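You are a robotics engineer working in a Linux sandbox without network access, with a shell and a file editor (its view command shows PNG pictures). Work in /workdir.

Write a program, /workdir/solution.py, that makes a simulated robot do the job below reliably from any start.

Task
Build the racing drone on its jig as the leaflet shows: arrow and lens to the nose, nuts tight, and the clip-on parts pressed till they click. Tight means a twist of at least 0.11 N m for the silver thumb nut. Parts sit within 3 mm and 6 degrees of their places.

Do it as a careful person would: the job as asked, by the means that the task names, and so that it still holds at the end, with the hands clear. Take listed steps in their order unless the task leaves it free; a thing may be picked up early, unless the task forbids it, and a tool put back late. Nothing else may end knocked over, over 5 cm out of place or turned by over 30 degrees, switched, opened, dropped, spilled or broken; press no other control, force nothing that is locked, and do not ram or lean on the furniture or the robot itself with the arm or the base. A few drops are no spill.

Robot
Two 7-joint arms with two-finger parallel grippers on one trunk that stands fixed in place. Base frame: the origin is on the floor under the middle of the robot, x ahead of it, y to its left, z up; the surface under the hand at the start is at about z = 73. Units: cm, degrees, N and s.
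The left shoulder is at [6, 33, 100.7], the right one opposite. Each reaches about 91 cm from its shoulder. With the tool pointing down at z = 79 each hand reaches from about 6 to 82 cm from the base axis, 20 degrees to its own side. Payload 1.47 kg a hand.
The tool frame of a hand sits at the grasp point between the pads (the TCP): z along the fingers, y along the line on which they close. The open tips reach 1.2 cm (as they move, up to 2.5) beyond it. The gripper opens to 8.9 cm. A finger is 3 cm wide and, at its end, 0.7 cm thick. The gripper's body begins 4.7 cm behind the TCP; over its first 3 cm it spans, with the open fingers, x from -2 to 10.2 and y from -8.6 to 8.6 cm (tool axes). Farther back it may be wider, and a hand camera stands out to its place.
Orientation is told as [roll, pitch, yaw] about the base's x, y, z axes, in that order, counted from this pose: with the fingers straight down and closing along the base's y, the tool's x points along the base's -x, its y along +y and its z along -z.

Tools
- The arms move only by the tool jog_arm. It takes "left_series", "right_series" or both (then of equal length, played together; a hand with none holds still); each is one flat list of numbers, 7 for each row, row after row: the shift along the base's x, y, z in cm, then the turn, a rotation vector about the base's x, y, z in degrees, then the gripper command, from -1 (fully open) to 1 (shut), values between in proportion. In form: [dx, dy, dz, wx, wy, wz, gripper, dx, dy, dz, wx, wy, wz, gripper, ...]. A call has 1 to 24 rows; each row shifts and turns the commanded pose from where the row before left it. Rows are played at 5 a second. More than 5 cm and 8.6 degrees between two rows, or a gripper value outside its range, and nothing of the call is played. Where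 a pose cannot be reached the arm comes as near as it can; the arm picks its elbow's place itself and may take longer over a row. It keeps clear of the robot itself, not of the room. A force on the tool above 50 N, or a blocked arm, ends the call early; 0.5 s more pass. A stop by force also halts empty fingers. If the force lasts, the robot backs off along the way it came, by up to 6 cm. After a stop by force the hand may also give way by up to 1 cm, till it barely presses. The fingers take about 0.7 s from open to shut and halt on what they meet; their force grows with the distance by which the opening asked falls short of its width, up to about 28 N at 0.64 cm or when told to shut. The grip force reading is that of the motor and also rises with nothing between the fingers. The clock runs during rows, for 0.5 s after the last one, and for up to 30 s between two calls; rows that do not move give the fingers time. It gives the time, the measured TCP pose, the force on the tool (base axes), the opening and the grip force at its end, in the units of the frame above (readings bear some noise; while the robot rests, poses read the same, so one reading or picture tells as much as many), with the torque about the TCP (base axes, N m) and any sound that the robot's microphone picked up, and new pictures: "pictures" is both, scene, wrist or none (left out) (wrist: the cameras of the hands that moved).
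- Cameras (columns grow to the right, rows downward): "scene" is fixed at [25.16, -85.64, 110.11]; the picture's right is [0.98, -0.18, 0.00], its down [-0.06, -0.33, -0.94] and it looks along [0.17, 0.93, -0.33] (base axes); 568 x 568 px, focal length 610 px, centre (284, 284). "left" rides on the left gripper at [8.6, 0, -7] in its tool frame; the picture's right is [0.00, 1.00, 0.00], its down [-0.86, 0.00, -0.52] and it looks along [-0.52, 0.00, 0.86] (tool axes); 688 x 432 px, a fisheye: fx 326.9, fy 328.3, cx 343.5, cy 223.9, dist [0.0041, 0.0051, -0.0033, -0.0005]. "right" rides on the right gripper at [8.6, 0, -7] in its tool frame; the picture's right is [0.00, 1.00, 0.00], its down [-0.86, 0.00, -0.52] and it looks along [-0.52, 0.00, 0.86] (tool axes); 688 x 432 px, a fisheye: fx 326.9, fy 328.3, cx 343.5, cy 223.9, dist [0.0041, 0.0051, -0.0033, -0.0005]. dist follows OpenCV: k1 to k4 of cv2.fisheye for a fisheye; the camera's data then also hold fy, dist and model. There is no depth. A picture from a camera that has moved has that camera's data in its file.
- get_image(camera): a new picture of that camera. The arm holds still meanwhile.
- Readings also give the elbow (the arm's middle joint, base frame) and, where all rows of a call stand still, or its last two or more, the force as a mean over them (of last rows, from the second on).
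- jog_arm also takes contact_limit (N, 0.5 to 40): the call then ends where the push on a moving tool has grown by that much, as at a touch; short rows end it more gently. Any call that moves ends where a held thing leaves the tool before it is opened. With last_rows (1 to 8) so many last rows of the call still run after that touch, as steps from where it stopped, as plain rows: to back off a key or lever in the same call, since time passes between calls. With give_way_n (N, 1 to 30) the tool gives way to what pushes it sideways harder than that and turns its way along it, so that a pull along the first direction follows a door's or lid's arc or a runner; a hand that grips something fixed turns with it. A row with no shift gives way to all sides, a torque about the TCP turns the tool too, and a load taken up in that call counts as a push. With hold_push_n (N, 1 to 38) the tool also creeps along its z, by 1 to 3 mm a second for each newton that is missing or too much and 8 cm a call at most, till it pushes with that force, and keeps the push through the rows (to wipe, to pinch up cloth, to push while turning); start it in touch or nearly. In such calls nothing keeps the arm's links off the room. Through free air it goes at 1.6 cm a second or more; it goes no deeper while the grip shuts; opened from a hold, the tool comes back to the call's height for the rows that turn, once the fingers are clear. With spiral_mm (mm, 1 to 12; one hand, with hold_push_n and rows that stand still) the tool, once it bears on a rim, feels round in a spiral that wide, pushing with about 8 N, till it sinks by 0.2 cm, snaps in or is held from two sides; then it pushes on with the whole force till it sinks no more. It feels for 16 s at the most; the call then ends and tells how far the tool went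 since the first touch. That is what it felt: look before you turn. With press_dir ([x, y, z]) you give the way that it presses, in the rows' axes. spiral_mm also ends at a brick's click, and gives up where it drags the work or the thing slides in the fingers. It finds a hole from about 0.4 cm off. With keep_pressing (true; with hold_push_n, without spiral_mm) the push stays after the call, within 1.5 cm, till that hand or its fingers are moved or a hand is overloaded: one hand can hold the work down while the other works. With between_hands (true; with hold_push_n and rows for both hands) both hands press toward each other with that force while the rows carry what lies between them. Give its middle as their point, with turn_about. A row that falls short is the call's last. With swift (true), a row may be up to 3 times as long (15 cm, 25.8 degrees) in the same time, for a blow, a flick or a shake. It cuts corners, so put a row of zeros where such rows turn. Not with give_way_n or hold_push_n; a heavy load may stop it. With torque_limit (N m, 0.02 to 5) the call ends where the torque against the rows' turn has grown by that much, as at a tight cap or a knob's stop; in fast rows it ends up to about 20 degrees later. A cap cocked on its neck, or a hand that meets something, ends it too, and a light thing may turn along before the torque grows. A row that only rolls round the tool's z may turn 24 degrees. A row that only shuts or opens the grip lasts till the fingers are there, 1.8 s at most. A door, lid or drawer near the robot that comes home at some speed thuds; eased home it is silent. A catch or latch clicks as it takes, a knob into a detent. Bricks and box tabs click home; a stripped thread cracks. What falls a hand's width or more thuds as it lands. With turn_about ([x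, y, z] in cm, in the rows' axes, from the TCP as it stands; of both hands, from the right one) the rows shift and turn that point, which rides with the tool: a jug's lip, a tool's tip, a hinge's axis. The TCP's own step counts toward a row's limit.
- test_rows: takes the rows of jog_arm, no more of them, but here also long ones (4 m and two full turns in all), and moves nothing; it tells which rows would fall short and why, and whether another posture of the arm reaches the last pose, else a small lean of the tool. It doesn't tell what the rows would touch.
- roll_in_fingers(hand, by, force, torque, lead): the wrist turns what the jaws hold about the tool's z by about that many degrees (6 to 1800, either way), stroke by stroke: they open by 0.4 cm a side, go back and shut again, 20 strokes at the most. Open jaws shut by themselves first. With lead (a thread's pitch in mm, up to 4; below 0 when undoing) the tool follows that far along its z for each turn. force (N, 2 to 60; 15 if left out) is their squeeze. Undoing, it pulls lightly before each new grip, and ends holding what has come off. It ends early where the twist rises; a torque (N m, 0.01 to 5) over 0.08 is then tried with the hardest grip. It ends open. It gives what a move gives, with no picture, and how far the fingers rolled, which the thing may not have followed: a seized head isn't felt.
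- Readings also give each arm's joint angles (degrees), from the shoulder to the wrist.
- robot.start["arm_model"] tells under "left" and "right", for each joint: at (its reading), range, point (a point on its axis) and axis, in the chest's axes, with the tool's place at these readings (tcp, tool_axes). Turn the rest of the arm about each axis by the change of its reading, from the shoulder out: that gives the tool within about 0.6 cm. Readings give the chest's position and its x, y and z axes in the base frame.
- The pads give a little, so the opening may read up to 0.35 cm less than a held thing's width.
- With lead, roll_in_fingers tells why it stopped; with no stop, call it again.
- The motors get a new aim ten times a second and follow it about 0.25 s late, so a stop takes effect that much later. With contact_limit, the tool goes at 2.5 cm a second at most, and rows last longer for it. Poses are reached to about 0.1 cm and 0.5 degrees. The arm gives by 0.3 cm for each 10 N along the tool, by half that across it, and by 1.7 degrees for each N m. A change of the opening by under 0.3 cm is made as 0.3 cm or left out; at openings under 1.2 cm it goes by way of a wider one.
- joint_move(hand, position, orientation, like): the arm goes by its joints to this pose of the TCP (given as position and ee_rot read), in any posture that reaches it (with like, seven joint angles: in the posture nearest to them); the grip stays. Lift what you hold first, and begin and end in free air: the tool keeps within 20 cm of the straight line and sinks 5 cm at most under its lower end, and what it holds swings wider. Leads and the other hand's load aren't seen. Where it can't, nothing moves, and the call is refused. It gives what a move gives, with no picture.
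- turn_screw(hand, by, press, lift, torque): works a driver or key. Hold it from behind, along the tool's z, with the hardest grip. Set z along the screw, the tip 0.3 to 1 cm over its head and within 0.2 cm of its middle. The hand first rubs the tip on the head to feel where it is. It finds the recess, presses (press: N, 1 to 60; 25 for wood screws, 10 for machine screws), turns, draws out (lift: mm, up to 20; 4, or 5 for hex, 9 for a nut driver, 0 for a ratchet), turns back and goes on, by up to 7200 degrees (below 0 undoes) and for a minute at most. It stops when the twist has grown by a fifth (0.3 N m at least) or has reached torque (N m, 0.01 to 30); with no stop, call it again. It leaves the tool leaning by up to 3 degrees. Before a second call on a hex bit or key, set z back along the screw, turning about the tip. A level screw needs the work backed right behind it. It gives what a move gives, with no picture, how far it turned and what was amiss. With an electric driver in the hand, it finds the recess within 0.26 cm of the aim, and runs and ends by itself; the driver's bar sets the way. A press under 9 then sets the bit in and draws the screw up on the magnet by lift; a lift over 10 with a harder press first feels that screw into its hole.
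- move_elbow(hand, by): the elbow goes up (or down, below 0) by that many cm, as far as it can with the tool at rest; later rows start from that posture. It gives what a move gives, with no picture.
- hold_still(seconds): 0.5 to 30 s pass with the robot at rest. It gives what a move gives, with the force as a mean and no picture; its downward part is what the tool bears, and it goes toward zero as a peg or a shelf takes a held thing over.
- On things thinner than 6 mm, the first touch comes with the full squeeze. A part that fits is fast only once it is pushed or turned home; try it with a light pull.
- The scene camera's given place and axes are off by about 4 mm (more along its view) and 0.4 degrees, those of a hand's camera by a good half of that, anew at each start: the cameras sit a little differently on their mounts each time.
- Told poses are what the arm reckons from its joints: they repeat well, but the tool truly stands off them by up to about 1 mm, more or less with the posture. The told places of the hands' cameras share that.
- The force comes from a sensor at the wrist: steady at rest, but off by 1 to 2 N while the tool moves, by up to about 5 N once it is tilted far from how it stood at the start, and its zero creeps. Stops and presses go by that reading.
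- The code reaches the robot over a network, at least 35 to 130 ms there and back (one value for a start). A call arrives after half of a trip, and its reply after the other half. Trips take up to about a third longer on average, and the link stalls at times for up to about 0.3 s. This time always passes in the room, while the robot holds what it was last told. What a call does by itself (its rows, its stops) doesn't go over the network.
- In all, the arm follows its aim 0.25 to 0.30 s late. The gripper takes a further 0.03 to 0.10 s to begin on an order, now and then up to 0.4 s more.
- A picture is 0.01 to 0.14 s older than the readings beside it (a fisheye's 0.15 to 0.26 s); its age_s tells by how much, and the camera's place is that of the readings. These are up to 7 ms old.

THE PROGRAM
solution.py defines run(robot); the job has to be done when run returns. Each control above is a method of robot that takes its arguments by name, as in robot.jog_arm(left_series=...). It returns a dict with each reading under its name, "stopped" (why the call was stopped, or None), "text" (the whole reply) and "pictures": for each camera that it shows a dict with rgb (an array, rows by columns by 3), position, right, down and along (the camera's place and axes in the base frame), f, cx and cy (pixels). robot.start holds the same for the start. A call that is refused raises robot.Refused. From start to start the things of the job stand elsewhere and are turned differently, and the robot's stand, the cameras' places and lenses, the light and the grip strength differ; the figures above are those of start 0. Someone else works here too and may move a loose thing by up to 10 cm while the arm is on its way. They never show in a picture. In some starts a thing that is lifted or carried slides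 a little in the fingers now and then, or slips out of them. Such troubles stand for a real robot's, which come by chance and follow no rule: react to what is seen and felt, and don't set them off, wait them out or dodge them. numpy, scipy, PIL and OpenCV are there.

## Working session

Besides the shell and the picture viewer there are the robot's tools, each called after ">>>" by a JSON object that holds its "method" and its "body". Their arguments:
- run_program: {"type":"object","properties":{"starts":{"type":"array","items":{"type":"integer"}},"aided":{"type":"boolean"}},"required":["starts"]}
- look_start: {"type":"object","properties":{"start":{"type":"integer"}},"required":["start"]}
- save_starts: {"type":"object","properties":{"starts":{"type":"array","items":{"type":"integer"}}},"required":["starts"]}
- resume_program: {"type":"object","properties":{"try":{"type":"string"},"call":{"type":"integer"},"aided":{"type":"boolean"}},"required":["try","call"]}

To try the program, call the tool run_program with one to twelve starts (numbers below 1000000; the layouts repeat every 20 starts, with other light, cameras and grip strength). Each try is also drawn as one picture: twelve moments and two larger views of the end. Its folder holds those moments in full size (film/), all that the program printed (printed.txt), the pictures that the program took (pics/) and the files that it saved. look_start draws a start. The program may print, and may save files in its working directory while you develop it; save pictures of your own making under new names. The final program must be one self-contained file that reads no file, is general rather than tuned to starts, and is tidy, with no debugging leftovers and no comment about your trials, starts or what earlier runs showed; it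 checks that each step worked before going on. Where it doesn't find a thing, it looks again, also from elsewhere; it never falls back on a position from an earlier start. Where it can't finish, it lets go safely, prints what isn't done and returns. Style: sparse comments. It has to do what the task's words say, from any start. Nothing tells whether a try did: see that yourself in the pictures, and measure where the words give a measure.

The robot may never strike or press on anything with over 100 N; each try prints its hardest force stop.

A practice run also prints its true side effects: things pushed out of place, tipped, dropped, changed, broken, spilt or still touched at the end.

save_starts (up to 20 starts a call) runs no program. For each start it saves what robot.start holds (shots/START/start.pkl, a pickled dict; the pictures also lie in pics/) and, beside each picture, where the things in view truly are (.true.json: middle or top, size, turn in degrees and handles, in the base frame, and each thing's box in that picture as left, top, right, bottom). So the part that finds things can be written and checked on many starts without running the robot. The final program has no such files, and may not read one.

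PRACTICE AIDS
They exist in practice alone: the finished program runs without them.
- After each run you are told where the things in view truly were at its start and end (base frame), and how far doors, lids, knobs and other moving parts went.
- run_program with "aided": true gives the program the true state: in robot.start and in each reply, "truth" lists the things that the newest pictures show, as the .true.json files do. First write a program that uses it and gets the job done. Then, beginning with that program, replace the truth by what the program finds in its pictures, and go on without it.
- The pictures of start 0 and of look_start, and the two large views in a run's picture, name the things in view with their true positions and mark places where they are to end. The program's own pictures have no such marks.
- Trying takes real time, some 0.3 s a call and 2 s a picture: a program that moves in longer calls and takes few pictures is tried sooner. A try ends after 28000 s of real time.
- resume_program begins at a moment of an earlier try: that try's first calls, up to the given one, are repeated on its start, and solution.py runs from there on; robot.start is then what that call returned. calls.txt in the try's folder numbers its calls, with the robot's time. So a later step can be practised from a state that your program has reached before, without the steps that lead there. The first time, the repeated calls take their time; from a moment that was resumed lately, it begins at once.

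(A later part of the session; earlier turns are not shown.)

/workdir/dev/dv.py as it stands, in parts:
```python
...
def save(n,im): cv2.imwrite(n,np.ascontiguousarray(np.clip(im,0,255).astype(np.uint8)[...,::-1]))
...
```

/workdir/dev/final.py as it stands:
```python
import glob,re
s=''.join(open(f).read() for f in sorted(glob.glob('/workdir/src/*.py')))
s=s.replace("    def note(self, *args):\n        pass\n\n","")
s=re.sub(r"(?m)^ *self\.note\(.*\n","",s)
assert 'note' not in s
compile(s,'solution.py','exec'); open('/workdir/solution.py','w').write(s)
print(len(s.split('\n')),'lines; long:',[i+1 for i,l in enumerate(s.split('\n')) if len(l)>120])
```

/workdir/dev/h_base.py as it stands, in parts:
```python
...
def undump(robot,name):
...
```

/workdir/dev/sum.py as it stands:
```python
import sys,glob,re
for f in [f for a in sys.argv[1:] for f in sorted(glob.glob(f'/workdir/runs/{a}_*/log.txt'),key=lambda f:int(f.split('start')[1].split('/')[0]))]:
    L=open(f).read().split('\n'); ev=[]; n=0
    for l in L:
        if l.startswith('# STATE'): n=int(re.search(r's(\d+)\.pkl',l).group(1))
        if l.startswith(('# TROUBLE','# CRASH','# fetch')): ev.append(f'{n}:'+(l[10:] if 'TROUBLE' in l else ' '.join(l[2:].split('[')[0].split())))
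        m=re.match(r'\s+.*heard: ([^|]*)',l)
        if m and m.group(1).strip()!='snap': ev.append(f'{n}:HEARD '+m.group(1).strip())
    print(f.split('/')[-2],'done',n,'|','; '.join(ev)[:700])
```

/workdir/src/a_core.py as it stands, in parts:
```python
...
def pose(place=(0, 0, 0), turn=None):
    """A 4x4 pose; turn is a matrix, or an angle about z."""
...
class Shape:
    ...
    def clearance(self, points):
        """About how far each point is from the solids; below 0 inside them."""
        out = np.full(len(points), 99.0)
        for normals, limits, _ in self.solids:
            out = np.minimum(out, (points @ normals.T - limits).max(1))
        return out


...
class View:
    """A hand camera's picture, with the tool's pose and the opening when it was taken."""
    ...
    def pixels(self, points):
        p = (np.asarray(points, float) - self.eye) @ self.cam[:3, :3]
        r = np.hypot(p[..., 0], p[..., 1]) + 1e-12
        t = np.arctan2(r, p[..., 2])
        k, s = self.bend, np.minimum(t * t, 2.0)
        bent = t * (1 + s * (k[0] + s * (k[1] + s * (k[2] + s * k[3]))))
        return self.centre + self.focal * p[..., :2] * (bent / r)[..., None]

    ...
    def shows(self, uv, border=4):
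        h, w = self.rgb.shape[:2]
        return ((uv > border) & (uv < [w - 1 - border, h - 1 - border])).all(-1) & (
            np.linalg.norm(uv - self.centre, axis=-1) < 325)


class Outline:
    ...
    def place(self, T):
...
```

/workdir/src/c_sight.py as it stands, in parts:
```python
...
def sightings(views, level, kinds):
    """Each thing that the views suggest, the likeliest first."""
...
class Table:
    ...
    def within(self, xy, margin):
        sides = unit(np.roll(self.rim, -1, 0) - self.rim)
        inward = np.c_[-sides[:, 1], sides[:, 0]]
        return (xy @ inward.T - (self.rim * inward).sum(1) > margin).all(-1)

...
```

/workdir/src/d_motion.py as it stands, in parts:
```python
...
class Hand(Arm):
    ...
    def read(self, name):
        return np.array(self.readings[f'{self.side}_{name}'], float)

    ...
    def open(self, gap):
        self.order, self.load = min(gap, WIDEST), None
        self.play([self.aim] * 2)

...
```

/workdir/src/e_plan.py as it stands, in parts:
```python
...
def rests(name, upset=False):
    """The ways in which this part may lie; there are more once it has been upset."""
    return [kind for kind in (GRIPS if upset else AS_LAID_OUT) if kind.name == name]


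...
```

>>> {"method": "run_program", "body": {"starts": [104,105,107,108,109,110,111,112,113,115]}}

```text
start 104: the program ran to its end; ended at 1639 s after 550 calls; force stops 0; side effects: none; picture: runs/043_start104/film.png
truly, at the start (base frame, cm): red motor arm middle [33.4, 34.6, 74.5], turned 82.0 degrees; blue motor arm middle [29.7, -14.0, 74.5], turned -75.0 degrees; red motor arm middle [38.7, 33.8, 74.5], turned 90.0 degrees; blue motor arm middle [41.3, -5.7, 74.5], turned -104.0 degrees; gold clamp plate middle [56.8, 37.3, 74.3], turned -123.0 degrees; green speed board middle [50.9, 28.0, 73.4], turned 147.0 degrees; purple flight board middle [30.8, 16.6, 73.4], turned -49.0 degrees; drone top deck middle [55.4, -14.0, 74.7], turned 15.0 degrees; orange camera pod middle [30.6, 2.0, 74.3], turned -25.0 degrees; green antenna mount middle [43.7, 29.4, 73.9], turned -101.0 degrees; silver thumb nut middle [65.2, 17.7, 73.6], turned 18.0 degrees; silver thumb nut middle [54.4, -0.6, 73.6], turned -112.0 degrees; silver thumb nut middle [58.8, -4.5, 73.6], turned 140.0 degrees; silver thumb nut middle [68.1, -17.4, 73.6], turned -88.0 degrees; yellow clip-in battery middle [67.9, 26.2, 74.6], turned 173.0 degrees; red quick-release propeller middle [36.7, 50.0, 73.8], turned 19.0 degrees
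truly, at the end (base frame, cm): red motor arm middle [43.5, 18.0, 76.2], turned 136.0 degrees; blue motor arm middle [53.3, 18.1, 76.2], turned 46.0 degrees; red motor arm middle [53.5, 8.1, 76.2], turned -44.0 degrees; blue motor arm middle [43.5, 8.1, 76.2], turned -135.0 degrees; gold clamp plate middle [48.4, 13.0, 75.4], turned -180.0 degrees; green speed board middle [48.5, 13.0, 76.0], turned 90.0 degrees; purple flight board middle [48.5, 13.0, 76.8], turned -90.0 degrees; drone top deck middle [48.5, 13.0, 77.3], turned -90.0 degrees; orange camera pod middle [42.1, 13.0, 76.1], turned -90.0 degrees; green antenna mount middle [54.3, 13.0, 77.7], turned 90.0 degrees; silver thumb nut middle [51.2, 10.3, 79.3], turned -26.0 degrees; silver thumb nut middle [45.8, 10.3, 79.3], turned -153.0 degrees; silver thumb nut middle [51.2, 15.7, 79.3], turned 105.0 degrees; silver thumb nut middle [45.8, 15.7, 79.3], turned -97.0 degrees; yellow clip-in battery middle [48.5, 13.0, 80.3], turned 90.0 degrees; red quick-release propeller middle [56.1, 4.1, 77.9], turned -36.0 degrees
the deck has slid in the fingers
The drone is built.

start 105: the program ran to its end; ended at 1554 s after 517 calls; force stops 0; side effects: none; picture: runs/043_start105/film.png
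truly, at the start (base frame, cm): red motor arm middle [33.0, 11.1, 74.5], turned 63.0 degrees; blue motor arm middle [40.2, -25.1, 74.5], turned -13.0 degrees; red motor arm middle [45.9, 23.8, 74.5], turned -180.0 degrees; blue motor arm middle [35.0, -15.0, 74.5], turned -97.0 degrees; gold clamp plate middle [61.7, 29.1, 74.3], turned -104.0 degrees; green speed board middle [43.7, 30.0, 73.4], turned -7.0 degrees; purple flight board middle [63.2, 18.6, 73.4], turned -61.0 degrees; drone top deck middle [46.9, -9.8, 74.7], turned -41.0 degrees; orange camera pod middle [30.1, 1.8, 74.3], turned 17.0 degrees; green antenna mount middle [31.9, 23.1, 73.9], turned 168.0 degrees; silver thumb nut middle [66.5, -5.9, 73.6], turned 87.0 degrees; silver thumb nut middle [28.8, -11.9, 73.6], turned 42.0 degrees; silver thumb nut middle [30.4, -6.0, 73.6], turned -31.0 degrees; silver thumb nut middle [48.8, -21.9, 73.6], turned 19.0 degrees; yellow clip-in battery middle [63.2, 10.0, 74.6], turned 176.0 degrees; red quick-release propeller middle [42.2, 50.0, 73.8], turned -19.0 degrees
truly, at the end (base frame, cm): red motor arm middle [43.5, 12.9, 76.2], turned 136.0 degrees; blue motor arm middle [53.3, 13.1, 76.2], turned 47.0 degrees; red motor arm middle [53.6, 3.1, 76.2], turned -44.0 degrees; blue motor arm middle [43.5, 3.0, 76.2], turned -134.0 degrees; gold clamp plate middle [48.5, 8.0, 75.4], turned -89.0 degrees; green speed board middle [48.5, 8.0, 76.0], turned -89.0 degrees; purple flight board middle [48.5, 8.0, 76.8], turned -89.0 degrees; drone top deck middle [48.5, 8.0, 77.3], turned -89.0 degrees; orange camera pod middle [42.1, 8.0, 76.1], turned -89.0 degrees; green antenna mount middle [54.3, 8.0, 77.7], turned 1.0 degrees; silver thumb nut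 middle [45.8, 5.3, 79.3], turned 75.0 degrees; silver thumb nut middle [51.1, 10.7, 79.3], turned 42.0 degrees; silver thumb nut middle [51.2, 5.3, 79.3], turned -37.0 degrees; silver thumb nut middle [45.7, 10.7, 79.3], turned 4.0 degrees; yellow clip-in battery middle [48.5, 8.0, 80.3], turned -89.0 degrees; red quick-release propeller middle [39.5, 15.1, 77.9], turned -64.0 degrees
The drone is built.

start 107: the program ran to its end; ended at 1625 s after 535 calls; force stops 0; side effects: none; picture: runs/043_start107/film.png
truly, at the start (base frame, cm): red motor arm middle [30.0, 30.9, 74.5], turned -108.0 degrees; blue motor arm middle [29.8, -3.5, 74.5], turned -81.0 degrees; red motor arm middle [39.2, 27.9, 74.5], turned -117.0 degrees; blue motor arm middle [43.2, -7.1, 74.5], turned -180.0 degrees; gold clamp plate middle [54.2, 26.0, 74.3], turned -89.0 degrees; green speed board middle [64.6, 22.9, 73.4], turned 68.0 degrees; purple flight board middle [63.9, 1.5, 73.4], turned 23.0 degrees; drone top deck middle [39.1, -15.1, 74.7], turned -161.0 degrees; orange camera pod middle [30.1, 17.5, 74.3], turned 97.0 degrees; green antenna mount middle [53.4, -3.4, 73.9], turned -6.0 degrees; silver thumb nut middle [58.2, -11.6, 73.6], turned -36.0 degrees; silver thumb nut middle [64.9, -20.8, 73.6], turned -96.0 degrees; silver thumb nut middle [66.5, -15.7, 73.6], turned 53.0 degrees; silver thumb nut middle [63.0, -7.0, 73.6], turned -156.0 degrees; yellow clip-in battery middle [53.5, 38.5, 74.6], turned 161.0 degrees; red quick-release propeller middle [33.2, 49.6, 73.8], turned -179.0 degrees
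truly, at the end (base frame, cm): red motor arm middle [43.5, 12.9, 76.2], turned 137.0 degrees; blue motor arm middle [53.5, 13.0, 76.2], turned 45.0 degrees; red motor arm middle [53.5, 3.0, 76.2], turned -45.0 degrees; blue motor arm middle [43.5, 3.1, 76.2], turned -136.0 degrees; gold clamp plate middle [48.6, 7.9, 75.4], turned -90.0 degrees; green speed board middle [48.5, 8.0, 76.0], turned 90.0 degrees; purple flight board middle [48.5, 8.0, 76.8], turned -90.0 degrees; drone top deck middle [48.5, 8.0, 77.3], turned -90.0 degrees; orange camera pod middle [42.2, 8.0, 76.1], turned -90.0 degrees; green antenna mount middle [54.3, 8.0, 77.7], turned -1.0 degrees; silver thumb nut middle [51.2, 5.3, 79.3], turned -42.0 degrees; silver thumb nut middle [45.8, 10.7, 79.3], turned -105.0 degrees; silver thumb nut middle [51.2, 10.7, 79.3], turned 51.0 degrees; silver thumb nut middle [45.8, 5.3, 79.3], turned -155.0 degrees; yellow clip-in battery middle [48.5, 8.0, 80.3], turned 90.0 degrees; red quick-release propeller middle [57.4, 0.7, 77.9], turned 116.0 degrees
The drone is built.

start 108: the program ran to its end; ended at 1711 s after 599 calls; force stops 0; side effects: none; picture: runs/043_start108/film.png
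truly, at the start (base frame, cm): red motor arm middle [25.9, 31.4, 74.5], turned 86.0 degrees; blue motor arm middle [24.0, -4.6, 74.5], turned 81.0 degrees; red motor arm middle [37.5, 31.7, 74.5], turned 113.0 degrees; blue motor arm middle [31.0, -16.9, 74.5], turned -88.0 degrees; gold clamp plate middle [56.0, 26.5, 74.3], turned -78.0 degrees; green speed board middle [60.8, 16.0, 73.4], turned -85.0 degrees; purple flight board middle [46.8, 29.3, 73.4], turned -146.0 degrees; drone top deck middle [65.7, -16.4, 74.7], turned -129.0 degrees; orange camera pod middle [40.3, -7.2, 74.3], turned 144.0 degrees; green antenna mount middle [25.1, 21.0, 73.9], turned 59.0 degrees; silver thumb nut middle [56.4, -0.6, 73.6], turned -32.0 degrees; silver thumb nut middle [48.9, 22.9, 73.6], turned -112.0 degrees; silver thumb nut middle [26.5, -15.5, 73.6], turned -65.0 degrees; silver thumb nut middle [50.5, -6.7, 73.6], turned -53.0 degrees; yellow clip-in battery middle [28.1, 6.5, 74.6], turned -86.0 degrees; red quick-release propeller middle [34.4, 46.8, 73.8], turned 139.0 degrees
truly, at the end (base frame, cm): red motor arm middle [38.5, 12.9, 76.2], turned 136.0 degrees; blue motor arm middle [48.3, 13.0, 76.2], turned 46.0 degrees; red motor arm middle [48.5, 3.0, 76.2], turned -44.0 degrees; blue motor arm middle [38.5, 3.0, 76.2], turned -136.0 degrees; gold clamp plate middle [43.5, 7.9, 75.4], turned -90.0 degrees; drone top deck middle [43.5, 8.0, 77.3], turned -89.0 degrees; orange camera pod middle [37.1, 8.0, 76.1], turned -90.0 degrees; green antenna mount middle [49.3, 8.0, 77.7], turned 0.0 degrees; silver thumb nut middle [40.8, 5.3, 79.3], turned -72.0 degrees; silver thumb nut middle [46.2, 5.3, 79.3], turned -177.0 degrees; silver thumb nut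 middle [40.8, 10.7, 79.3], turned -76.0 degrees; silver thumb nut middle [46.2, 10.7, 79.3], turned -56.0 degrees; yellow clip-in battery middle [43.5, 8.0, 80.3], turned -89.0 degrees; red quick-release propeller middle [52.6, 0.2, 77.9], turned 84.0 degrees; blue quick-release propeller middle [50.3, 16.0, 77.9], turned -124.0 degrees; red quick-release propeller middle [36.5, 16.1, 77.9], turned 86.0 degrees
the deck has slid in the fingers
the battery has slid in the fingers
the battery has slid in the fingers
the battery slipped out of the fingers
The drone is built.

start 109: the program ran to its end; ended at 1792 s after 634 calls; force stops 0; side effects: none; picture: runs/043_start109/film.png
truly, at the start (base frame, cm): red motor arm middle [52.1, 32.4, 74.5], turned 69.0 degrees; blue motor arm middle [46.7, -8.4, 74.5], turned -109.0 degrees; red motor arm middle [47.8, 5.7, 74.5], turned 55.0 degrees; blue motor arm middle [53.6, -12.3, 74.5], turned -87.0 degrees; gold clamp plate middle [73.0, 29.0, 74.3], turned -93.0 degrees; green speed board middle [60.7, 26.8, 73.4], turned 65.0 degrees; purple flight board middle [80.8, 21.4, 73.4], turned 92.0 degrees; drone top deck middle [71.4, -10.5, 74.7], turned -88.0 degrees; orange camera pod middle [54.7, 21.8, 74.3], turned 8.0 degrees; green antenna mount middle [43.3, 31.2, 73.9], turned 52.0 degrees; silver thumb nut middle [63.3, -7.6, 73.6], turned -67.0 degrees; silver thumb nut middle [59.4, -15.8, 73.6], turned 159.0 degrees; silver thumb nut middle [61.7, -22.7, 73.6], turned 49.0 degrees; silver thumb nut middle [79.8, 1.4, 73.6], turned -75.0 degrees; yellow clip-in battery middle [80.0, 10.8, 74.6], turned 99.0 degrees; red quick-release propeller middle [53.3, 49.8, 73.8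], turned -83.0 degrees
truly, at the end (base frame, cm): red motor arm middle [58.6, 13.1, 76.2], turned 134.0 degrees; blue motor arm middle [68.4, 13.1, 76.2], turned 46.0 degrees; red motor arm middle [68.5, 3.1, 76.2], turned -45.0 degrees; blue motor arm middle [58.5, 3.1, 76.2], turned -135.0 degrees; gold clamp plate middle [63.5, 8.0, 75.4], turned -90.0 degrees; green speed board middle [63.6, 8.0, 76.0], turned 90.0 degrees; purple flight board middle [63.6, 8.0, 76.8], turned -90.0 degrees; drone top deck middle [63.5, 8.0, 77.3], turned -90.0 degrees; orange camera pod middle [57.2, 8.0, 76.1], turned -90.0 degrees; green antenna mount middle [69.3, 8.0, 77.7], turned -90.0 degrees; silver thumb nut middle [60.8, 5.3, 79.3], turned -148.0 degrees; silver thumb nut middle [66.2, 10.7, 79.3], turned 166.0 degrees; silver thumb nut middle [60.8, 10.7, 79.3], turned 39.0 degrees; silver thumb nut middle [66.2, 5.3, 79.3], turned -103.0 degrees; yellow clip-in battery middle [63.5, 8.0, 80.3], turned 90.0 degrees; red quick-release propeller middle [54.6, 16.5, 77.9], turned -127.0 degrees
the battery slipped out of the fingers
the battery has slid in the fingers
The drone is built.

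start 110: the program ran to its end; ended at 2064 s after 874 calls; force stops 0; side effects: none; picture: runs/043_start110/film.png
truly, at the start (base frame, cm): red motor arm middle [32.3, 11.4, 74.5], turned 86.0 degrees; blue motor arm middle [36.8, -25.7, 74.5], turned 122.0 degrees; red motor arm middle [40.4, 17.7, 74.5], turned 55.0 degrees; blue motor arm middle [64.6, -27.6, 74.5], turned 59.0 degrees; gold clamp plate middle [58.5, 18.0, 74.3], turned -90.0 degrees; green speed board middle [66.0, 36.6, 73.4], turned 100.0 degrees; purple flight board middle [50.2, 17.1, 73.4], turned -71.0 degrees; drone top deck middle [51.5, -22.0, 74.7], turned -108.0 degrees; orange camera pod middle [32.8, -0.2, 74.3], turned 76.0 degrees; green antenna mount middle [46.5, -32.4, 73.9], turned 113.0 degrees; silver thumb nut middle [52.8, -36.5, 73.6], turned 36.0 degrees; silver thumb nut middle [65.7, 12.0, 73.6], turned -150.0 degrees; silver thumb nut middle [33.0, -13.3, 73.6], turned 47.0 degrees; silver thumb nut middle [28.7, -42.5, 73.6], turned 60.0 degrees; yellow clip-in battery middle [64.7, 1.4, 74.6], turned 27.0 degrees; red quick-release propeller middle [34.8, 32.9, 73.8], turned -142.0 degrees
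truly, at the end (base frame, cm): red motor arm middle [53.5, -7.0, 76.2], turned -44.0 degrees; blue motor arm middle [43.6, -7.0, 76.2], turned -135.0 degrees; red motor arm middle [43.5, 2.9, 76.3], turned 136.0 degrees; blue motor arm middle [53.4, 3.1, 76.2], turned 46.0 degrees; gold clamp plate middle [48.5, -2.0, 75.4], turned -91.0 degrees; green speed board middle [48.5, -2.1, 76.0], turned 90.0 degrees; purple flight board middle [48.5, -2.1, 76.8], turned -90.0 degrees; drone top deck middle [48.6, -2.0, 77.3], turned -90.0 degrees; orange camera pod middle [42.2, -2.0, 76.1], turned -89.0 degrees; green antenna mount middle [54.3, -2.0, 77.7], turned 0.0 degrees; silver thumb nut middle [51.2, 0.7, 79.3], turned 25.0 degrees; silver thumb nut middle [51.2, -4.7, 79.3], turned -132.0 degrees; silver thumb nut middle [45.8, -4.7, 79.3], turned 49.0 degrees; silver thumb nut middle [45.7, 3.6, 74.2], turned -1.0 degrees; yellow clip-in battery middle [64.7, 1.4, 74.6], turned 27.0 degrees; red quick-release propeller middle [34.8, 32.9, 73.8], turned -142.0 degrees
the fingers met something
the deck has slid in the fingers
the nut slipped out of the fingers
the nut slipped out of the fingers
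no nut is within reach
no nut is within reach
no nut is within reach
no nut is within reach
no nut is within reach
the nut could not be put in
Not done: nut, battery, blue propeller, red propeller, blue propeller, red propeller

start 111: the program ran to its end; ended at 1561 s after 536 calls; force stops 0; side effects: none; picture: runs/043_start111/film.png
truly, at the start (base frame, cm): red motor arm middle [25.2, 15.9, 74.5], turned 103.0 degrees; blue motor arm middle [30.3, -18.8, 74.5], turned -91.0 degrees; red motor arm middle [33.1, 16.7, 74.5], turned 93.0 degrees; blue motor arm middle [43.5, -20.1, 74.5], turned 55.0 degrees; gold clamp plate middle [51.7, 21.9, 74.3], turned -73.0 degrees; green speed board middle [59.9, 0.2, 73.4], turned 154.0 degrees; purple flight board middle [42.9, 21.7, 73.4], turned -99.0 degrees; drone top deck middle [27.5, -6.2, 74.7], turned -79.0 degrees; orange camera pod middle [24.0, -25.2, 74.3], turned -13.0 degrees; green antenna mount middle [59.3, -11.2, 73.9], turned -80.0 degrees; silver thumb nut middle [56.1, -24.2, 73.6], turned 83.0 degrees; silver thumb nut middle [46.2, -46.8, 73.6], turned -92.0 degrees; silver thumb nut middle [39.4, -34.4, 73.6], turned 51.0 degrees; silver thumb nut middle [50.9, -17.6, 73.6], turned -121.0 degrees; yellow clip-in battery middle [59.0, 9.6, 74.6], turned -100.0 degrees; red quick-release propeller middle [37.5, 35.5, 73.8], turned -101.0 degrees
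truly, at the end (base frame, cm): red motor arm middle [38.5, 3.0, 76.2], turned 135.0 degrees; blue motor arm middle [38.5, -6.9, 76.2], turned -134.0 degrees; red motor arm middle [48.5, -6.9, 76.2], turned -45.0 degrees; blue motor arm middle [48.4, 3.1, 76.2], turned 45.0 degrees; gold clamp plate middle [43.5, -2.0, 75.4], turned -90.0 degrees; green speed board middle [43.5, -2.0, 76.0], turned 90.0 degrees; purple flight board middle [43.5, -2.0, 76.8], turned -90.0 degrees; drone top deck middle [43.5, -2.0, 77.3], turned -90.0 degrees; orange camera pod middle [37.1, -1.9, 76.1], turned -90.0 degrees; green antenna mount middle [49.3, -1.9, 77.7], turned 89.0 degrees; silver thumb nut middle [46.2, -4.6, 79.3], turned 78.0 degrees; silver thumb nut middle [40.8, 0.8, 79.3], turned -69.0 degrees; silver thumb nut middle [46.2, 0.8, 79.3], turned 49.0 degrees; silver thumb nut middle [40.8, -4.6, 79.3], turned -139.0 degrees; yellow clip-in battery middle [43.5, -2.0, 80.3], turned -90.0 degrees; red quick-release propeller middle [50.8, -9.0, 77.9], turned -155.0 degrees
the deck has slid in the fingers
The drone is built.

start 112: the program ran to its end; ended at 1567 s after 519 calls; force stops 0; side effects: none; picture: runs/043_start112/film.png
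truly, at the start (base frame, cm): red motor arm middle [48.5, 31.0, 74.5], turned -1.0 degrees; blue motor arm middle [24.5, -20.3, 74.5], turned -101.0 degrees; red motor arm middle [29.5, 27.9, 74.5], turned -162.0 degrees; blue motor arm middle [40.6, -17.8, 74.5], turned 178.0 degrees; gold clamp plate middle [52.0, 22.1, 74.3], turned -85.0 degrees; green speed board middle [45.1, 53.6, 73.4], turned 160.0 degrees; purple flight board middle [28.0, 7.7, 73.4], turned 92.0 degrees; drone top deck middle [54.1, -44.8, 74.7], turned 67.0 degrees; orange camera pod middle [25.4, 16.8, 74.3], turned 75.0 degrees; green antenna mount middle [59.8, 1.4, 73.9], turned -150.0 degrees; silver thumb nut middle [49.2, -32.6, 73.6], turned 98.0 degrees; silver thumb nut middle [55.2, -0.7, 73.6], turned 89.0 degrees; silver thumb nut middle [51.2, -15.5, 73.6], turned -48.0 degrees; silver thumb nut middle [50.1, -7.9, 73.6], turned -98.0 degrees; yellow clip-in battery middle [58.5, 12.1, 74.6], turned 168.0 degrees; red quick-release propeller middle [37.7, 41.9, 73.8], turned -9.0 degrees
truly, at the end (base frame, cm): red motor arm middle [38.5, 7.9, 76.2], turned 136.0 degrees; blue motor arm middle [48.4, 8.0, 76.2], turned 46.0 degrees; red motor arm middle [48.5, -1.9, 76.2], turned -44.0 degrees; blue motor arm middle [38.6, -2.0, 76.2], turned -135.0 degrees; gold clamp plate middle [43.5, 3.0, 75.4], turned -90.0 degrees; green speed board middle [43.5, 3.0, 76.0], turned 90.0 degrees; purple flight board middle [43.5, 3.0, 76.8], turned -90.0 degrees; drone top deck middle [43.5, 3.0, 77.3], turned 90.0 degrees; orange camera pod middle [37.2, 3.0, 76.1], turned -90.0 degrees; green antenna mount middle [49.3, 3.0, 77.7], turned 0.0 degrees; silver thumb nut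 middle [40.8, 5.7, 79.3], turned 121.0 degrees; silver thumb nut middle [46.2, 5.7, 79.3], turned -49.0 degrees; silver thumb nut middle [46.2, 0.3, 79.3], turned -155.0 degrees; yellow clip-in battery middle [43.5, 3.0, 80.3], turned 90.0 degrees; red quick-release propeller middle [50.7, -5.6, 77.9], turned -64.0 degrees; blue quick-release propeller middle [51.5, 10.1, 77.9], turned -35.0 degrees
The drone is built.

start 113: the program ran to its end; ended at 1772 s after 726 calls; force stops 0; side effects: none; picture: runs/043_start113/film.png
truly, at the start (base frame, cm): red motor arm middle [30.4, 35.0, 74.5], turned 67.0 degrees; blue motor arm middle [31.6, -5.7, 74.5], turned -82.0 degrees; red motor arm middle [47.8, 31.4, 74.5], turned 74.0 degrees; blue motor arm middle [38.8, -8.0, 74.5], turned -88.0 degrees; gold clamp plate middle [59.6, 36.2, 74.3], turned -95.0 degrees; green speed board middle [28.4, 10.5, 73.4], turned -18.0 degrees; purple flight board middle [62.7, 23.7, 73.4], turned -81.0 degrees; drone top deck middle [54.5, -3.2, 74.7], turned -72.0 degrees; orange camera pod middle [37.7, 5.3, 74.3], turned 79.0 degrees; green antenna mount middle [28.6, 5.1, 73.9], turned -128.0 degrees; silver thumb nut middle [65.9, -3.7, 73.6], turned -176.0 degrees; silver thumb nut middle [44.1, -0.5, 73.6], turned 67.0 degrees; silver thumb nut middle [44.6, -6.6, 73.6], turned -128.0 degrees; silver thumb nut middle [65.5, 1.4, 73.6], turned -74.0 degrees; yellow clip-in battery middle [31.3, 23.9, 74.6], turned 50.0 degrees; red quick-release propeller middle [46.6, 55.6, 73.8], turned -114.0 degrees
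truly, at the end (base frame, cm): red motor arm middle [43.5, 18.0, 76.2], turned 135.0 degrees; blue motor arm middle [53.4, 18.0, 76.2], turned 46.0 degrees; red motor arm middle [53.4, 8.0, 76.2], turned -45.0 degrees; blue motor arm middle [43.5, 8.1, 76.2], turned -135.0 degrees; gold clamp plate middle [48.5, 13.0, 75.4], turned -90.0 degrees; green speed board middle [48.5, 13.0, 76.0], turned 90.0 degrees; purple flight board middle [48.5, 13.0, 76.8], turned -90.0 degrees; drone top deck middle [48.5, 13.0, 77.3], turned -90.0 degrees; orange camera pod middle [42.2, 13.0, 76.1], turned -90.0 degrees; green antenna mount middle [54.3, 13.0, 77.7], turned 0.0 degrees; silver thumb nut middle [45.8, 15.7, 79.3], turned 174.0 degrees; silver thumb nut middle [45.8, 10.3, 79.3], turned 35.0 degrees; silver thumb nut middle [51.2, 10.3, 79.3], turned -104.0 degrees; silver thumb nut middle [51.2, 15.7, 79.3], turned -41.0 degrees; yellow clip-in battery middle [48.5, 13.0, 80.3], turned 90.0 degrees; red quick-release propeller middle [56.2, 6.1, 77.9], turned 175.0 degrees
the grip on the red propeller is amiss
no red propeller is within reach
no red propeller is within reach
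no red propeller is within reach
no red propeller is within reach
no red propeller is within reach
the red propeller could not be put in
Not done: red propeller

start 115: the program ran to its end; ended at 1727 s after 621 calls; force stops 0; side effects: none; picture: runs/043_start115/film.png
truly, at the start (base frame, cm): red motor arm middle [43.9, 25.2, 74.5], turned -86.0 degrees; blue motor arm middle [45.1, -4.4, 74.5], turned 72.0 degrees; red motor arm middle [58.6, 30.9, 74.5], turned -139.0 degrees; blue motor arm middle [48.0, -17.9, 74.5], turned 139.0 degrees; gold clamp plate middle [72.7, 31.0, 74.3], turned -70.0 degrees; green speed board middle [63.6, 39.7, 73.4], turned 14.0 degrees; purple flight board middle [66.3, 50.9, 73.4], turned -38.0 degrees; drone top deck middle [66.7, -11.5, 74.7], turned 78.0 degrees; orange camera pod middle [55.6, 21.9, 74.3], turned 113.0 degrees; green antenna mount middle [48.3, 15.9, 73.9], turned -157.0 degrees; silver thumb nut middle [82.8, -18.2, 73.6], turned 130.0 degrees; silver thumb nut middle [46.3, 4.7, 73.6], turned 104.0 degrees; silver thumb nut middle [70.4, -24.5, 73.6], turned -62.0 degrees; silver thumb nut middle [67.9, -4.2, 73.6], turned 168.0 degrees; yellow clip-in battery middle [70.9, 21.0, 74.6], turned 94.0 degrees; red quick-release propeller middle [51.2, 54.1, 73.8], turned 46.0 degrees
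truly, at the end (base frame, cm): red motor arm middle [58.5, 13.1, 76.2], turned 135.0 degrees; blue motor arm middle [58.5, 3.1, 76.2], turned -135.0 degrees; red motor arm middle [68.4, 3.1, 76.2], turned -45.0 degrees; blue motor arm middle [68.4, 13.2, 76.2], turned 47.0 degrees; gold clamp plate middle [63.5, 8.0, 75.4], turned -90.0 degrees; green speed board middle [63.5, 8.1, 76.0], turned -90.0 degrees; purple flight board middle [63.5, 8.1, 76.8], turned -90.0 degrees; drone top deck middle [63.5, 8.1, 77.3], turned 90.0 degrees; orange camera pod middle [57.2, 8.1, 76.1], turned -90.0 degrees; green antenna mount middle [69.3, 8.1, 77.7], turned -90.0 degrees; silver thumb nut middle [66.2, 10.8, 79.3], turned 116.0 degrees; silver thumb nut middle [66.2, 5.4, 79.3], turned 54.0 degrees; silver thumb nut middle [60.8, 10.8, 79.3], turned -71.0 degrees; silver thumb nut middle [60.8, 5.4, 79.3], turned 137.0 degrees; yellow clip-in battery middle [63.5, 8.1, 80.3], turned 90.0 degrees; red quick-release propeller middle [71.6, -1.0, 77.9], turned -5.0 degrees
the fingers met something
the fingers met something
the fingers met something
The drone is built.
```

```bash
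cd /workdir; cp -r src dev/src_043
python dev/sum.py 043 | cut -c1-420; grep -n -E "^# (STATE s1[78]|step red prop|spot red prop|grip|TROUBLE|survey)|refine red prop" runs/043_start113/log.txt | tail -32 | cut -c1-170
```

```text
043_start104 done 19 | 2:fetch blue arm left 0; 7:fetch antenna left 0; 7:fetch antenna left 44; 9:the deck has slid in the fingers; 14:fetch battery left 20
043_start105 done 19 | 7:fetch antenna right 0; 7:fetch antenna left 44
043_start107 done 19 | 7:fetch antenna right 0; 7:fetch antenna left 44
043_start108 done 19 | 7:fetch antenna left 44; 9:the deck has slid in the fingers; 14:the battery has slid in the fingers; 14:the battery has slid in the fingers
043_start109 done 19 | 6:fetch flight board left 20; 7:fetch antenna left 44; 9:fetch deck right 0; 11:fetch nut left 32; 12:fetch nut right 0; 14:fetch battery left 20; 14:HEARD thud; 14:the battery slipped out of the fingers; 14:the battery has slid in the fingers; 14:fetch battery left 0; 17:fetch blue propeller right 0
043_start110 done 13 | 2:fetch blue arm right 0; 2:the fingers met something; 7:fetch antenna right 0; 7:fetch antenna left 44; 9:the deck has slid in the fingers; 13:HEARD thud; 13:the nut slipped out of the fingers; 13:fetch nut right 0; 13:fetch nut left 0; 13:fetch nut left 0; 13:the nut slipped out of the fingers; 13:no nut is within reach; 13:no nut is within reach; 13:no nut is within reach; 13:no nut is withi
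043_start111 done 19 | 7:fetch antenna right 0; 7:fetch antenna right 44; 9:the deck has slid in the fingers
043_start112 done 19 | 3:fetch red arm left 0; 7:fetch antenna left 0; 7:fetch antenna left 44
043_start113 done 18 | 7:fetch antenna right 44; 13:fetch nut right -10; 16:the grip on the red propeller is amiss; 18:no red propeller is within reach; 18:no red propeller is within reach; 18:no red propeller is within reach; 18:no red propeller is within reach; 18:no red propeller is within reach
043_start115 done 19 | 7:fetch antenna left 44; 9:fetch deck right 0; 12:fetch nut right 32; 14:the fingers met something; 14:the fingers met something; 14:the fingers met something; 17:fetch blue propeller right 20; 18:fetch red propeller left 32
319:# grip gap 1.84 [-0.01 -0.01  0.03 -0.1   0.    0.03]
350:# grip gap 2.58 [-0.02 -0.01 -0.02  0.    0.   -0.31]
385:# grip gap 5.47 [-0.01 -0.01  0.04  0.2   0.   -0.11]
412:# grip gap 1.77 [-0.03  0.02 -0.   -0.17 -0.1  -0.14]
516:# grip gap 1.80 [ 0.02 -0.03  0.02  0.    0.1   0.29]
553:# grip gap 1.73 [-0.01 -0.02  0.04  0.1   0.   -0.3 ]
588:# grip gap 1.80 [ 0.02 -0.01 -0.01  0.   -0.2  -0.02]
607:# grip gap 1.77 [-0.02 -0.03 -0.01 -0.09  0.05  0.1 ]
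641:# grip gap 2.89 [-0.04  0.04  0.05  0.    0.    0.22]
680:# grip gap 1.36 [ 0.    0.02  0.01 -0.12 -0.19  0.23]
706:# step red propeller left 0
711:# spot red propeller score 1.01 sup 0.79 [74.84 41.44 72.98] 45.8
716:# grip gap 0.00 [ 0.06 -0.04 -0.09  0.1   0.2  -0.22]
718:# TROUBLE the grip on the red propeller is amiss
741:  refine red propeller 0.94 sup 0.00 [47.64 55.35 72.98] 25.8
763:  refine red propeller 0.99 sup 0.00 [47.67 55.37 72.98] 25.9
765:# survey 2 of 3 18
766:# step red propeller left 0
769:# spot red propeller score 1.01 sup 0.77 [47.69 55.26 72.98] 25.9 red propeller:0.77/1.01 1:0.37/0.99
774:# grip gap 1.36 [-0.01  0.01  0.01  0.15 -0.26  0.05]
798:# STATE s17.pkl call 512
809:# grip gap 1.36 [-0.05 -0.02 -0.03 -0.   -0.   -0.3 ]
832:# STATE s18.pkl call 532
833:# TROUBLE no red propeller is within reach
877:# survey 0 of 1 18
878:# TROUBLE no red propeller is within reach
920:# survey 0 of 1 18
921:# TROUBLE no red propeller is within reach
963:# survey 0 of 1 18
964:# TROUBLE no red propeller is within reach
1006:# survey 0 of 1 18
1007:# TROUBLE no red propeller is within reach
```

View /workdir/runs/043_start113/film.png

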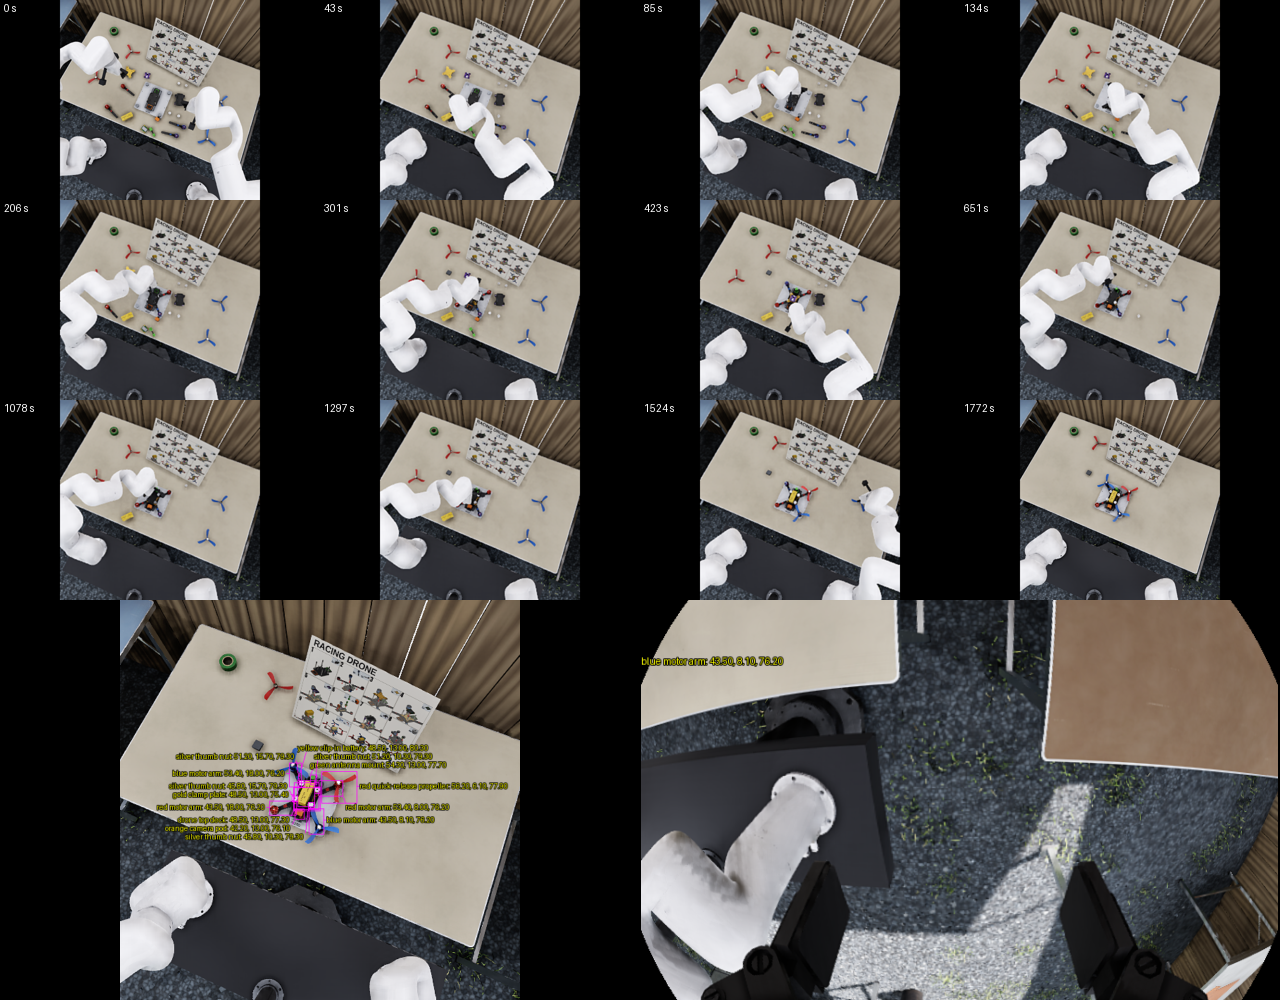

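```bash
cd /workdir; cat dev/o1.py; cat > dev/v38.py <<'EOF'
exec(open('/workdir/dev/o1.py').read().split('#MAIN')[0]) if False else None
EOF
rm dev/v38.py
```

```text
import sys,os; sys.path.insert(0,'/workdir/dev')
from dv import *
loadsrc(globals())
os.chdir('/tmp'); exec(open('/workdir/dev/h_base.py').read()); os.chdir('/workdir')
```

```bash
cd /workdir; cat > dev/o2.py <<'EOF'
import sys,os,glob,types
exec(''.join(open(f).read() for f in sorted(glob.glob('/workdir/src/*.py'))))
os.chdir('/tmp'); exec(open('/workdir/dev/h_base.py').read()); os.chdir('/workdir')
from PIL import Image
def view_of(p):
    return View(p,types.SimpleNamespace(T=pose(p['tcp'],p['R']),gap=p['gap'],mount=p['mount']))
def load(run,n): return undump(None,f'/workdir/runs/{run}/s{n}.pkl'),pickle.load(open(f'/workdir/runs/{run}/pics.pkl','rb'))
def sheet(ims,cols=2):
    ims=list(ims)
    while len(ims)%cols: ims.append(ims[0]*0)
    Image.fromarray(np.uint8(np.vstack([np.hstack(ims[i:i+cols]) for i in range(0,len(ims),cols)]))).save('/workdir/view/a.png')
EOF
cat > /tmp/a.py <<'EOF'
exec(open('/workdir/dev/o2.py').read())
b,P=load('043_start113',18)
V=[view_of(p) for p in P[-18:]]
f=sightings(V,b.level,rests('red propeller'))
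for t in f[:8]: print(round(t.score,2),t.place,b.table.within(t.place[:2],.5),b.table.leaflet.clearance(t.place[None]))
print(b.table.rim.round(0).tolist()); print(b.jig.place)
EOF
python /tmp/a.py
```

```text
0.89 [55.91  5.52 72.98] True [13.9]
0.88 [55.81  2.9  72.98] True [13.62]
0.82 [54.72  3.86 72.98] True [14.84]
0.8 [57.21  7.16 72.98] True [12.85]
0.75 [55.86  8.06 72.98] True [14.31]
0.22 [53.12  4.46 72.98] True [16.51]
0.21 [53.51  5.72 72.98] True [16.3]
0.2 [55.51  7.72 72.98] True [14.61]
[[82.0, 76.0], [82.0, 77.0], [81.0, 78.0], [26.0, 78.0], [26.0, 77.0], [25.0, 76.0], [25.0, -50.0], [26.0, -51.0], [26.0, -52.0], [33.0, -52.0], [80.0, -52.0], [81.0, -52.0], [82.0, -51.0], [82.0, -50.0]]
[48.54 12.98 72.98]
```

```bash
cd /workdir; cat > /tmp/a.py <<'EOF'
exec(open('/workdir/dev/o2.py').read())
b,P=load('043_start113',18)
V=[view_of(p) for p in P[-18:]]
for i,v in enumerate(V):
    uv=v.pixels([[77,47,73]])
    if v.shows(uv)[0]: print(i,v.eye,uv)
c=b.table.leaflet.solids[0][2]; print(c[[1,6]])
sheet([V[i].rgb for i in (1,2)]+[V[i].rgb for i in (15,16)])
EOF
python /tmp/a.py
```

```text
1 [ 61.48  48.84 115.06] [[357.44  15.51]]
2 [ 61.61  24.9  114.99] [[183.32  30.03]]
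5 [ 61.51   0.72 115.18] [[65.8  62.91]]
12 [ 68.52  12.86 107.05] [[79.07 86.71]]
16 [ 68.53  36.8  107.11] [[245.61  56.52]]
[[ 67.31 -12.76  73.  ]
 [ 73.75  31.78  73.  ]]
```

View /workdir/view/a.png

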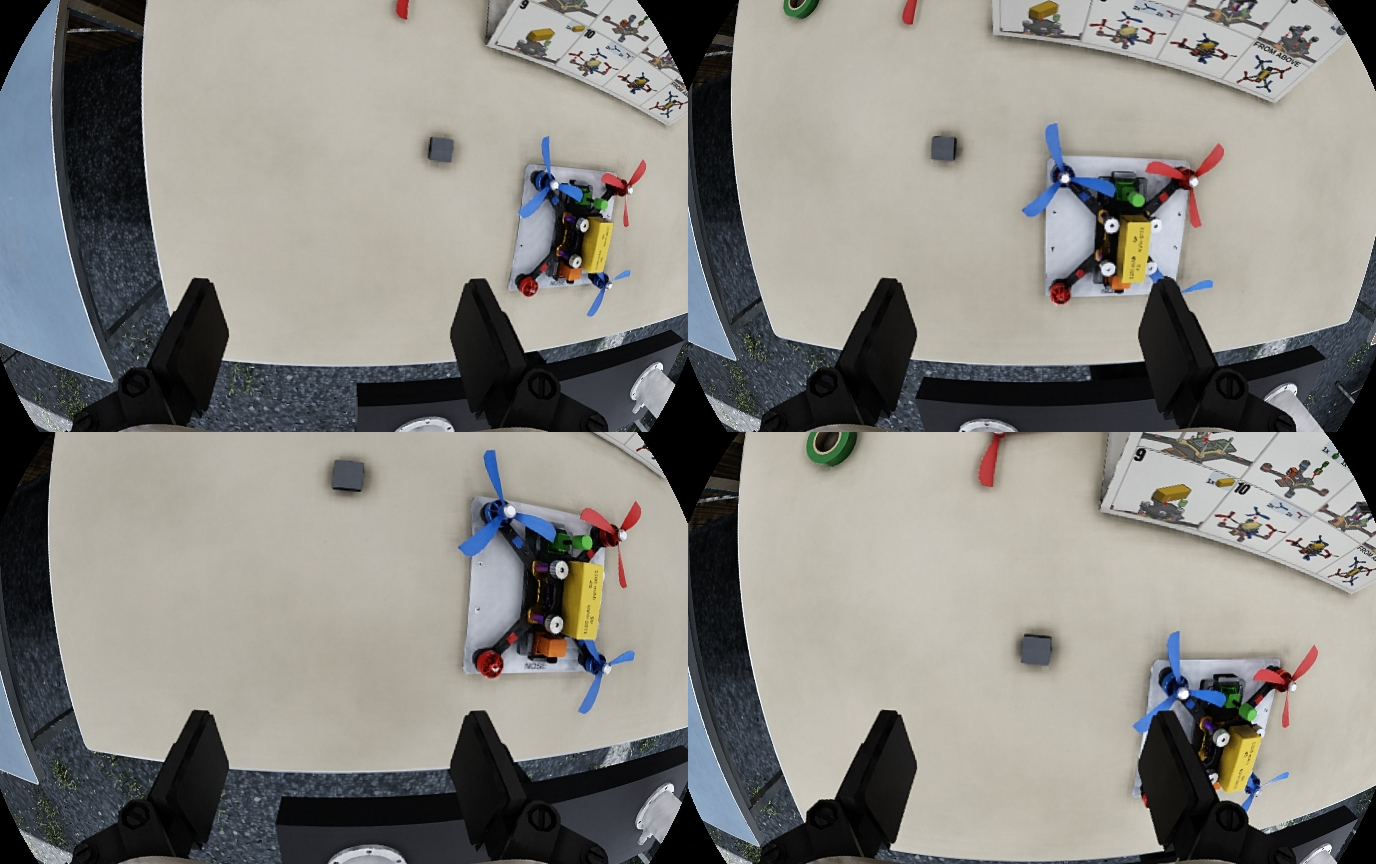

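```bash
cd /workdir; n=$(grep -n "STATE s13" runs/043_start110/log.txt | cut -d: -f1); tail -n +$n runs/043_start110/log.txt | grep -E "^# (step|spot|grip|TROUBLE|survey|fetch|load|touch)|left the tool|heard|refine nut" | head -60 | cut -c1-215
```

```text
# step nut right 0
# spot nut score 1.01 sup 0.92 [ 28.58 -42.52  72.93] -0.2
# touch 0.01 [ 0.02 -0.01 -0.01 -0.1  -0.1   0.11]
# grip gap 1.72 [ 0.04 -0.    0.03 -0.2  -0.1   0.11]
# load sup 0.89 [-0.04  0.04  0.    0.01  0.22  0.05] sup 0.91 [-0.13  0.04  0.09 -0.    0.22  0.01]
471 right jog_arm {'right_series': 22} -> [ 37.59 -20.03  85.5 ] [  0.4  -0.3 121.2] F[ 0.4 -0.5 -0.5] M[ 0.09  0.07 -0.02] gap 0.00 stopped in row 12 (right hand): the held thing left the tool; the commanded pose i
    heard: thud | {'stopped': 'stopped in row 12 (right hand): the held thing left the tool; the commanded pose is now the measured one', 'clock': 1399.3, 'heard': 'thud', 'stopped in row 12 (right hand)': 'the held
# TROUBLE the nut slipped out of the fingers
  refine nut 0.25 sup 0.00 [ 32.18 -30.49  72.93] 0.0
# spot nut#2 score 0.90 sup 0.75 [ 31.4  -30.86  72.93] 141.9 nut:0.42/0.49 1:0.52/0.93 2:0.75/0.90 3:0.38/0.84
# survey 6 of 6 8
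# fetch nut right 0 [ 31.4  -30.86  72.93] [ 49.38 -17.6   72.93] True
# spot nut#2 score 0.98 sup 0.73 [ 31.13 -30.85  72.93] -129.9 nut:0.35/0.43 1:0.47/0.87 2:0.73/0.98 3:0.37/0.89
# fetch nut left 0 [ 31.13 -30.85  72.93] [46.   11.02 72.93] True
# spot nut#2 score 1.00 sup 0.74 [ 31.36 -30.9   72.93] -127.3 nut:0.39/0.29 1:0.41/0.94 2:0.74/1.00 3:0.45/0.80
# touch 0.09 [-0.02 -0.09 -0.09  0.    0.    0.07]
# grip gap 1.69 [-0.04 -0.07  0.03 -0.07  0.    0.  ]
# load sup 0.77 [-0.01 -0.06  0.    0.   -0.09  0.4 ] sup 0.84 [-0.09 -0.06  0.08  0.   -0.08  0.43]
# fetch nut left 0 [46.   11.02 72.93] [46.   11.2  72.93] True
# spot nut#1 score 1.01 sup 0.89 [46.   10.97 72.93] -91.6 nut:0.67/0.99 1:0.89/1.01 2:0.54/1.01 3:0.50/1.00
# touch 0.10 [-0.03  0.01 -0.1   0.   -0.1   0.01]
# grip gap 1.69 [ 0.    0.02  0.05 -0.01 -0.1   0.01]
# load sup 0.88 [-0.03  0.01  0.    0.01  0.01 -0.06] sup 0.84 [-0.14  0.01  0.11  0.01  0.01 -0.04]
520 left jog_arm {'left_series': 16} -> [45.97 12.08 79.77] [ 0.2 47.6 90.1] F[ 1.1  1.9 -0.7] M[-0.29  0.12 -0.12] gap 0.00 stopped in row 16 (left hand): the held thing left the tool; the commanded pose is now the
# TROUBLE the nut slipped out of the fingers
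  refine nut 0.24 sup 0.00 [ 40.21 -11.64  72.93] -0.1
# spot nut#3 score 0.55 sup 0.36 [51.46 36.67 72.93] 0.1 1:0.32/0.87 2:0.30/0.87 3:0.36/0.55
# spot nut#3 score 0.36 sup 0.60 [40.72  5.92 72.93] -0.1 1:0.54/0.65 2:0.57/0.61 3:0.60/0.36
# spot nut#2 score 0.83 sup 0.41 [ 36.02 -42.91  72.93] 48.3 1:0.29/0.85 2:0.41/0.83 3:0.18/1.00
  refine nut 0.26 sup 0.00 [75.65 28.41 72.93] -0.5
# spot nut score 0.26 sup 0.00 [75.65 28.41 72.93] -0.5
# spot nut#3 score 0.58 sup 0.42 [51.17 35.92 72.93] -0.1 1:0.32/0.85 2:0.30/0.86 3:0.42/0.58
# spot nut#3 score 0.38 sup 0.60 [40.66  5.91 72.93] 0.1 1:0.50/0.64 2:0.59/0.63 3:0.60/0.38
# spot nut#2 score 0.67 sup 0.50 [65.73 -1.44 72.93] 23.3 1:0.45/0.66 2:0.50/0.67 3:0.32/0.65
# spot nut#2 score 0.48 sup 0.65 [ 41.26 -11.76  72.93] -169.4 1:0.65/0.49 2:0.65/0.48 3:0.48/0.46
# survey 5 of 6 18
# TROUBLE no nut is within reach
  refine nut 0.22 sup 0.00 [ 40.12 -12.33  72.93] -0.0
# spot nut#2 score 0.64 sup 0.76 [ 39.73 -11.13  72.93] -156.9 1:0.57/0.65 2:0.76/0.64 3:0.55/0.66
  refine nut 0.26 sup 0.00 [75.22 28.07 72.93] -0.0
# spot nut score 0.26 sup 0.00 [75.22 28.07 72.93] -0.0
# spot nut#2 score 0.60 sup 0.61 [38.98  5.99 72.93] -179.6 1:0.52/0.61 2:0.61/0.60 3:0.18/1.00
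# spot nut#2 score 0.66 sup 0.49 [66.19 -1.6  72.93] -70.3 1:0.39/0.65 2:0.49/0.66 3:0.23/0.62
# spot nut#2 score 0.51 sup 0.68 [ 41.3  -11.63  72.93] 9.1 nut:0.37/0.22 1:0.63/0.50 2:0.68/0.51 3:0.51/0.49
# spot nut#2 score 0.60 sup 0.53 [83.51 44.33 72.93] 17.0 1:0.42/0.61 2:0.53/0.60 3:0.21/1.00
# survey 5 of 6 18
# TROUBLE no nut is within reach
  refine nut 0.26 sup 0.00 [ 40.1  -11.52  72.93] -0.1
# spot nut#1 score 0.59 sup 0.48 [56.36  6.24 72.93] -80.4 nut:0.27/0.23 1:0.48/0.59 2:0.42/0.67 3:0.11/1.00
  refine nut 0.26 sup 0.00 [75.11 28.43 72.93] -0.0
# spot nut score 0.26 sup 0.00 [75.11 28.43 72.93] -0.0
# spot nut#2 score 0.65 sup 0.58 [38.92  5.98 72.93] -178.5 1:0.52/0.62 2:0.58/0.65 3:0.36/0.60
# spot nut#2 score 0.65 sup 0.52 [65.7  -1.44 72.93] -156.4 1:0.42/0.66 2:0.52/0.65 3:0.35/0.64
# spot nut#1 score 0.60 sup 0.49 [56.38  6.32 72.93] -79.6 1:0.49/0.60 2:0.48/0.61 3:0.09/1.00
# spot nut#1 score 0.67 sup 0.50 [65.67 -2.16 72.93] -171.9 1:0.50/0.67 2:0.45/0.72 3:0.26/0.56
# survey 5 of 6 18
# TROUBLE no nut is within reach
  refine nut 0.27 sup 0.00 [ 40.23 -11.66  72.93] 0.0
# spot nut#3 score 0.39 sup 0.56 [40.    5.73 72.93] 0.1 1:0.45/0.64 2:0.55/0.60 3:0.56/0.39
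  refine nut 0.26 sup 0.00 [75.63 28.38 72.93] -0.4
```

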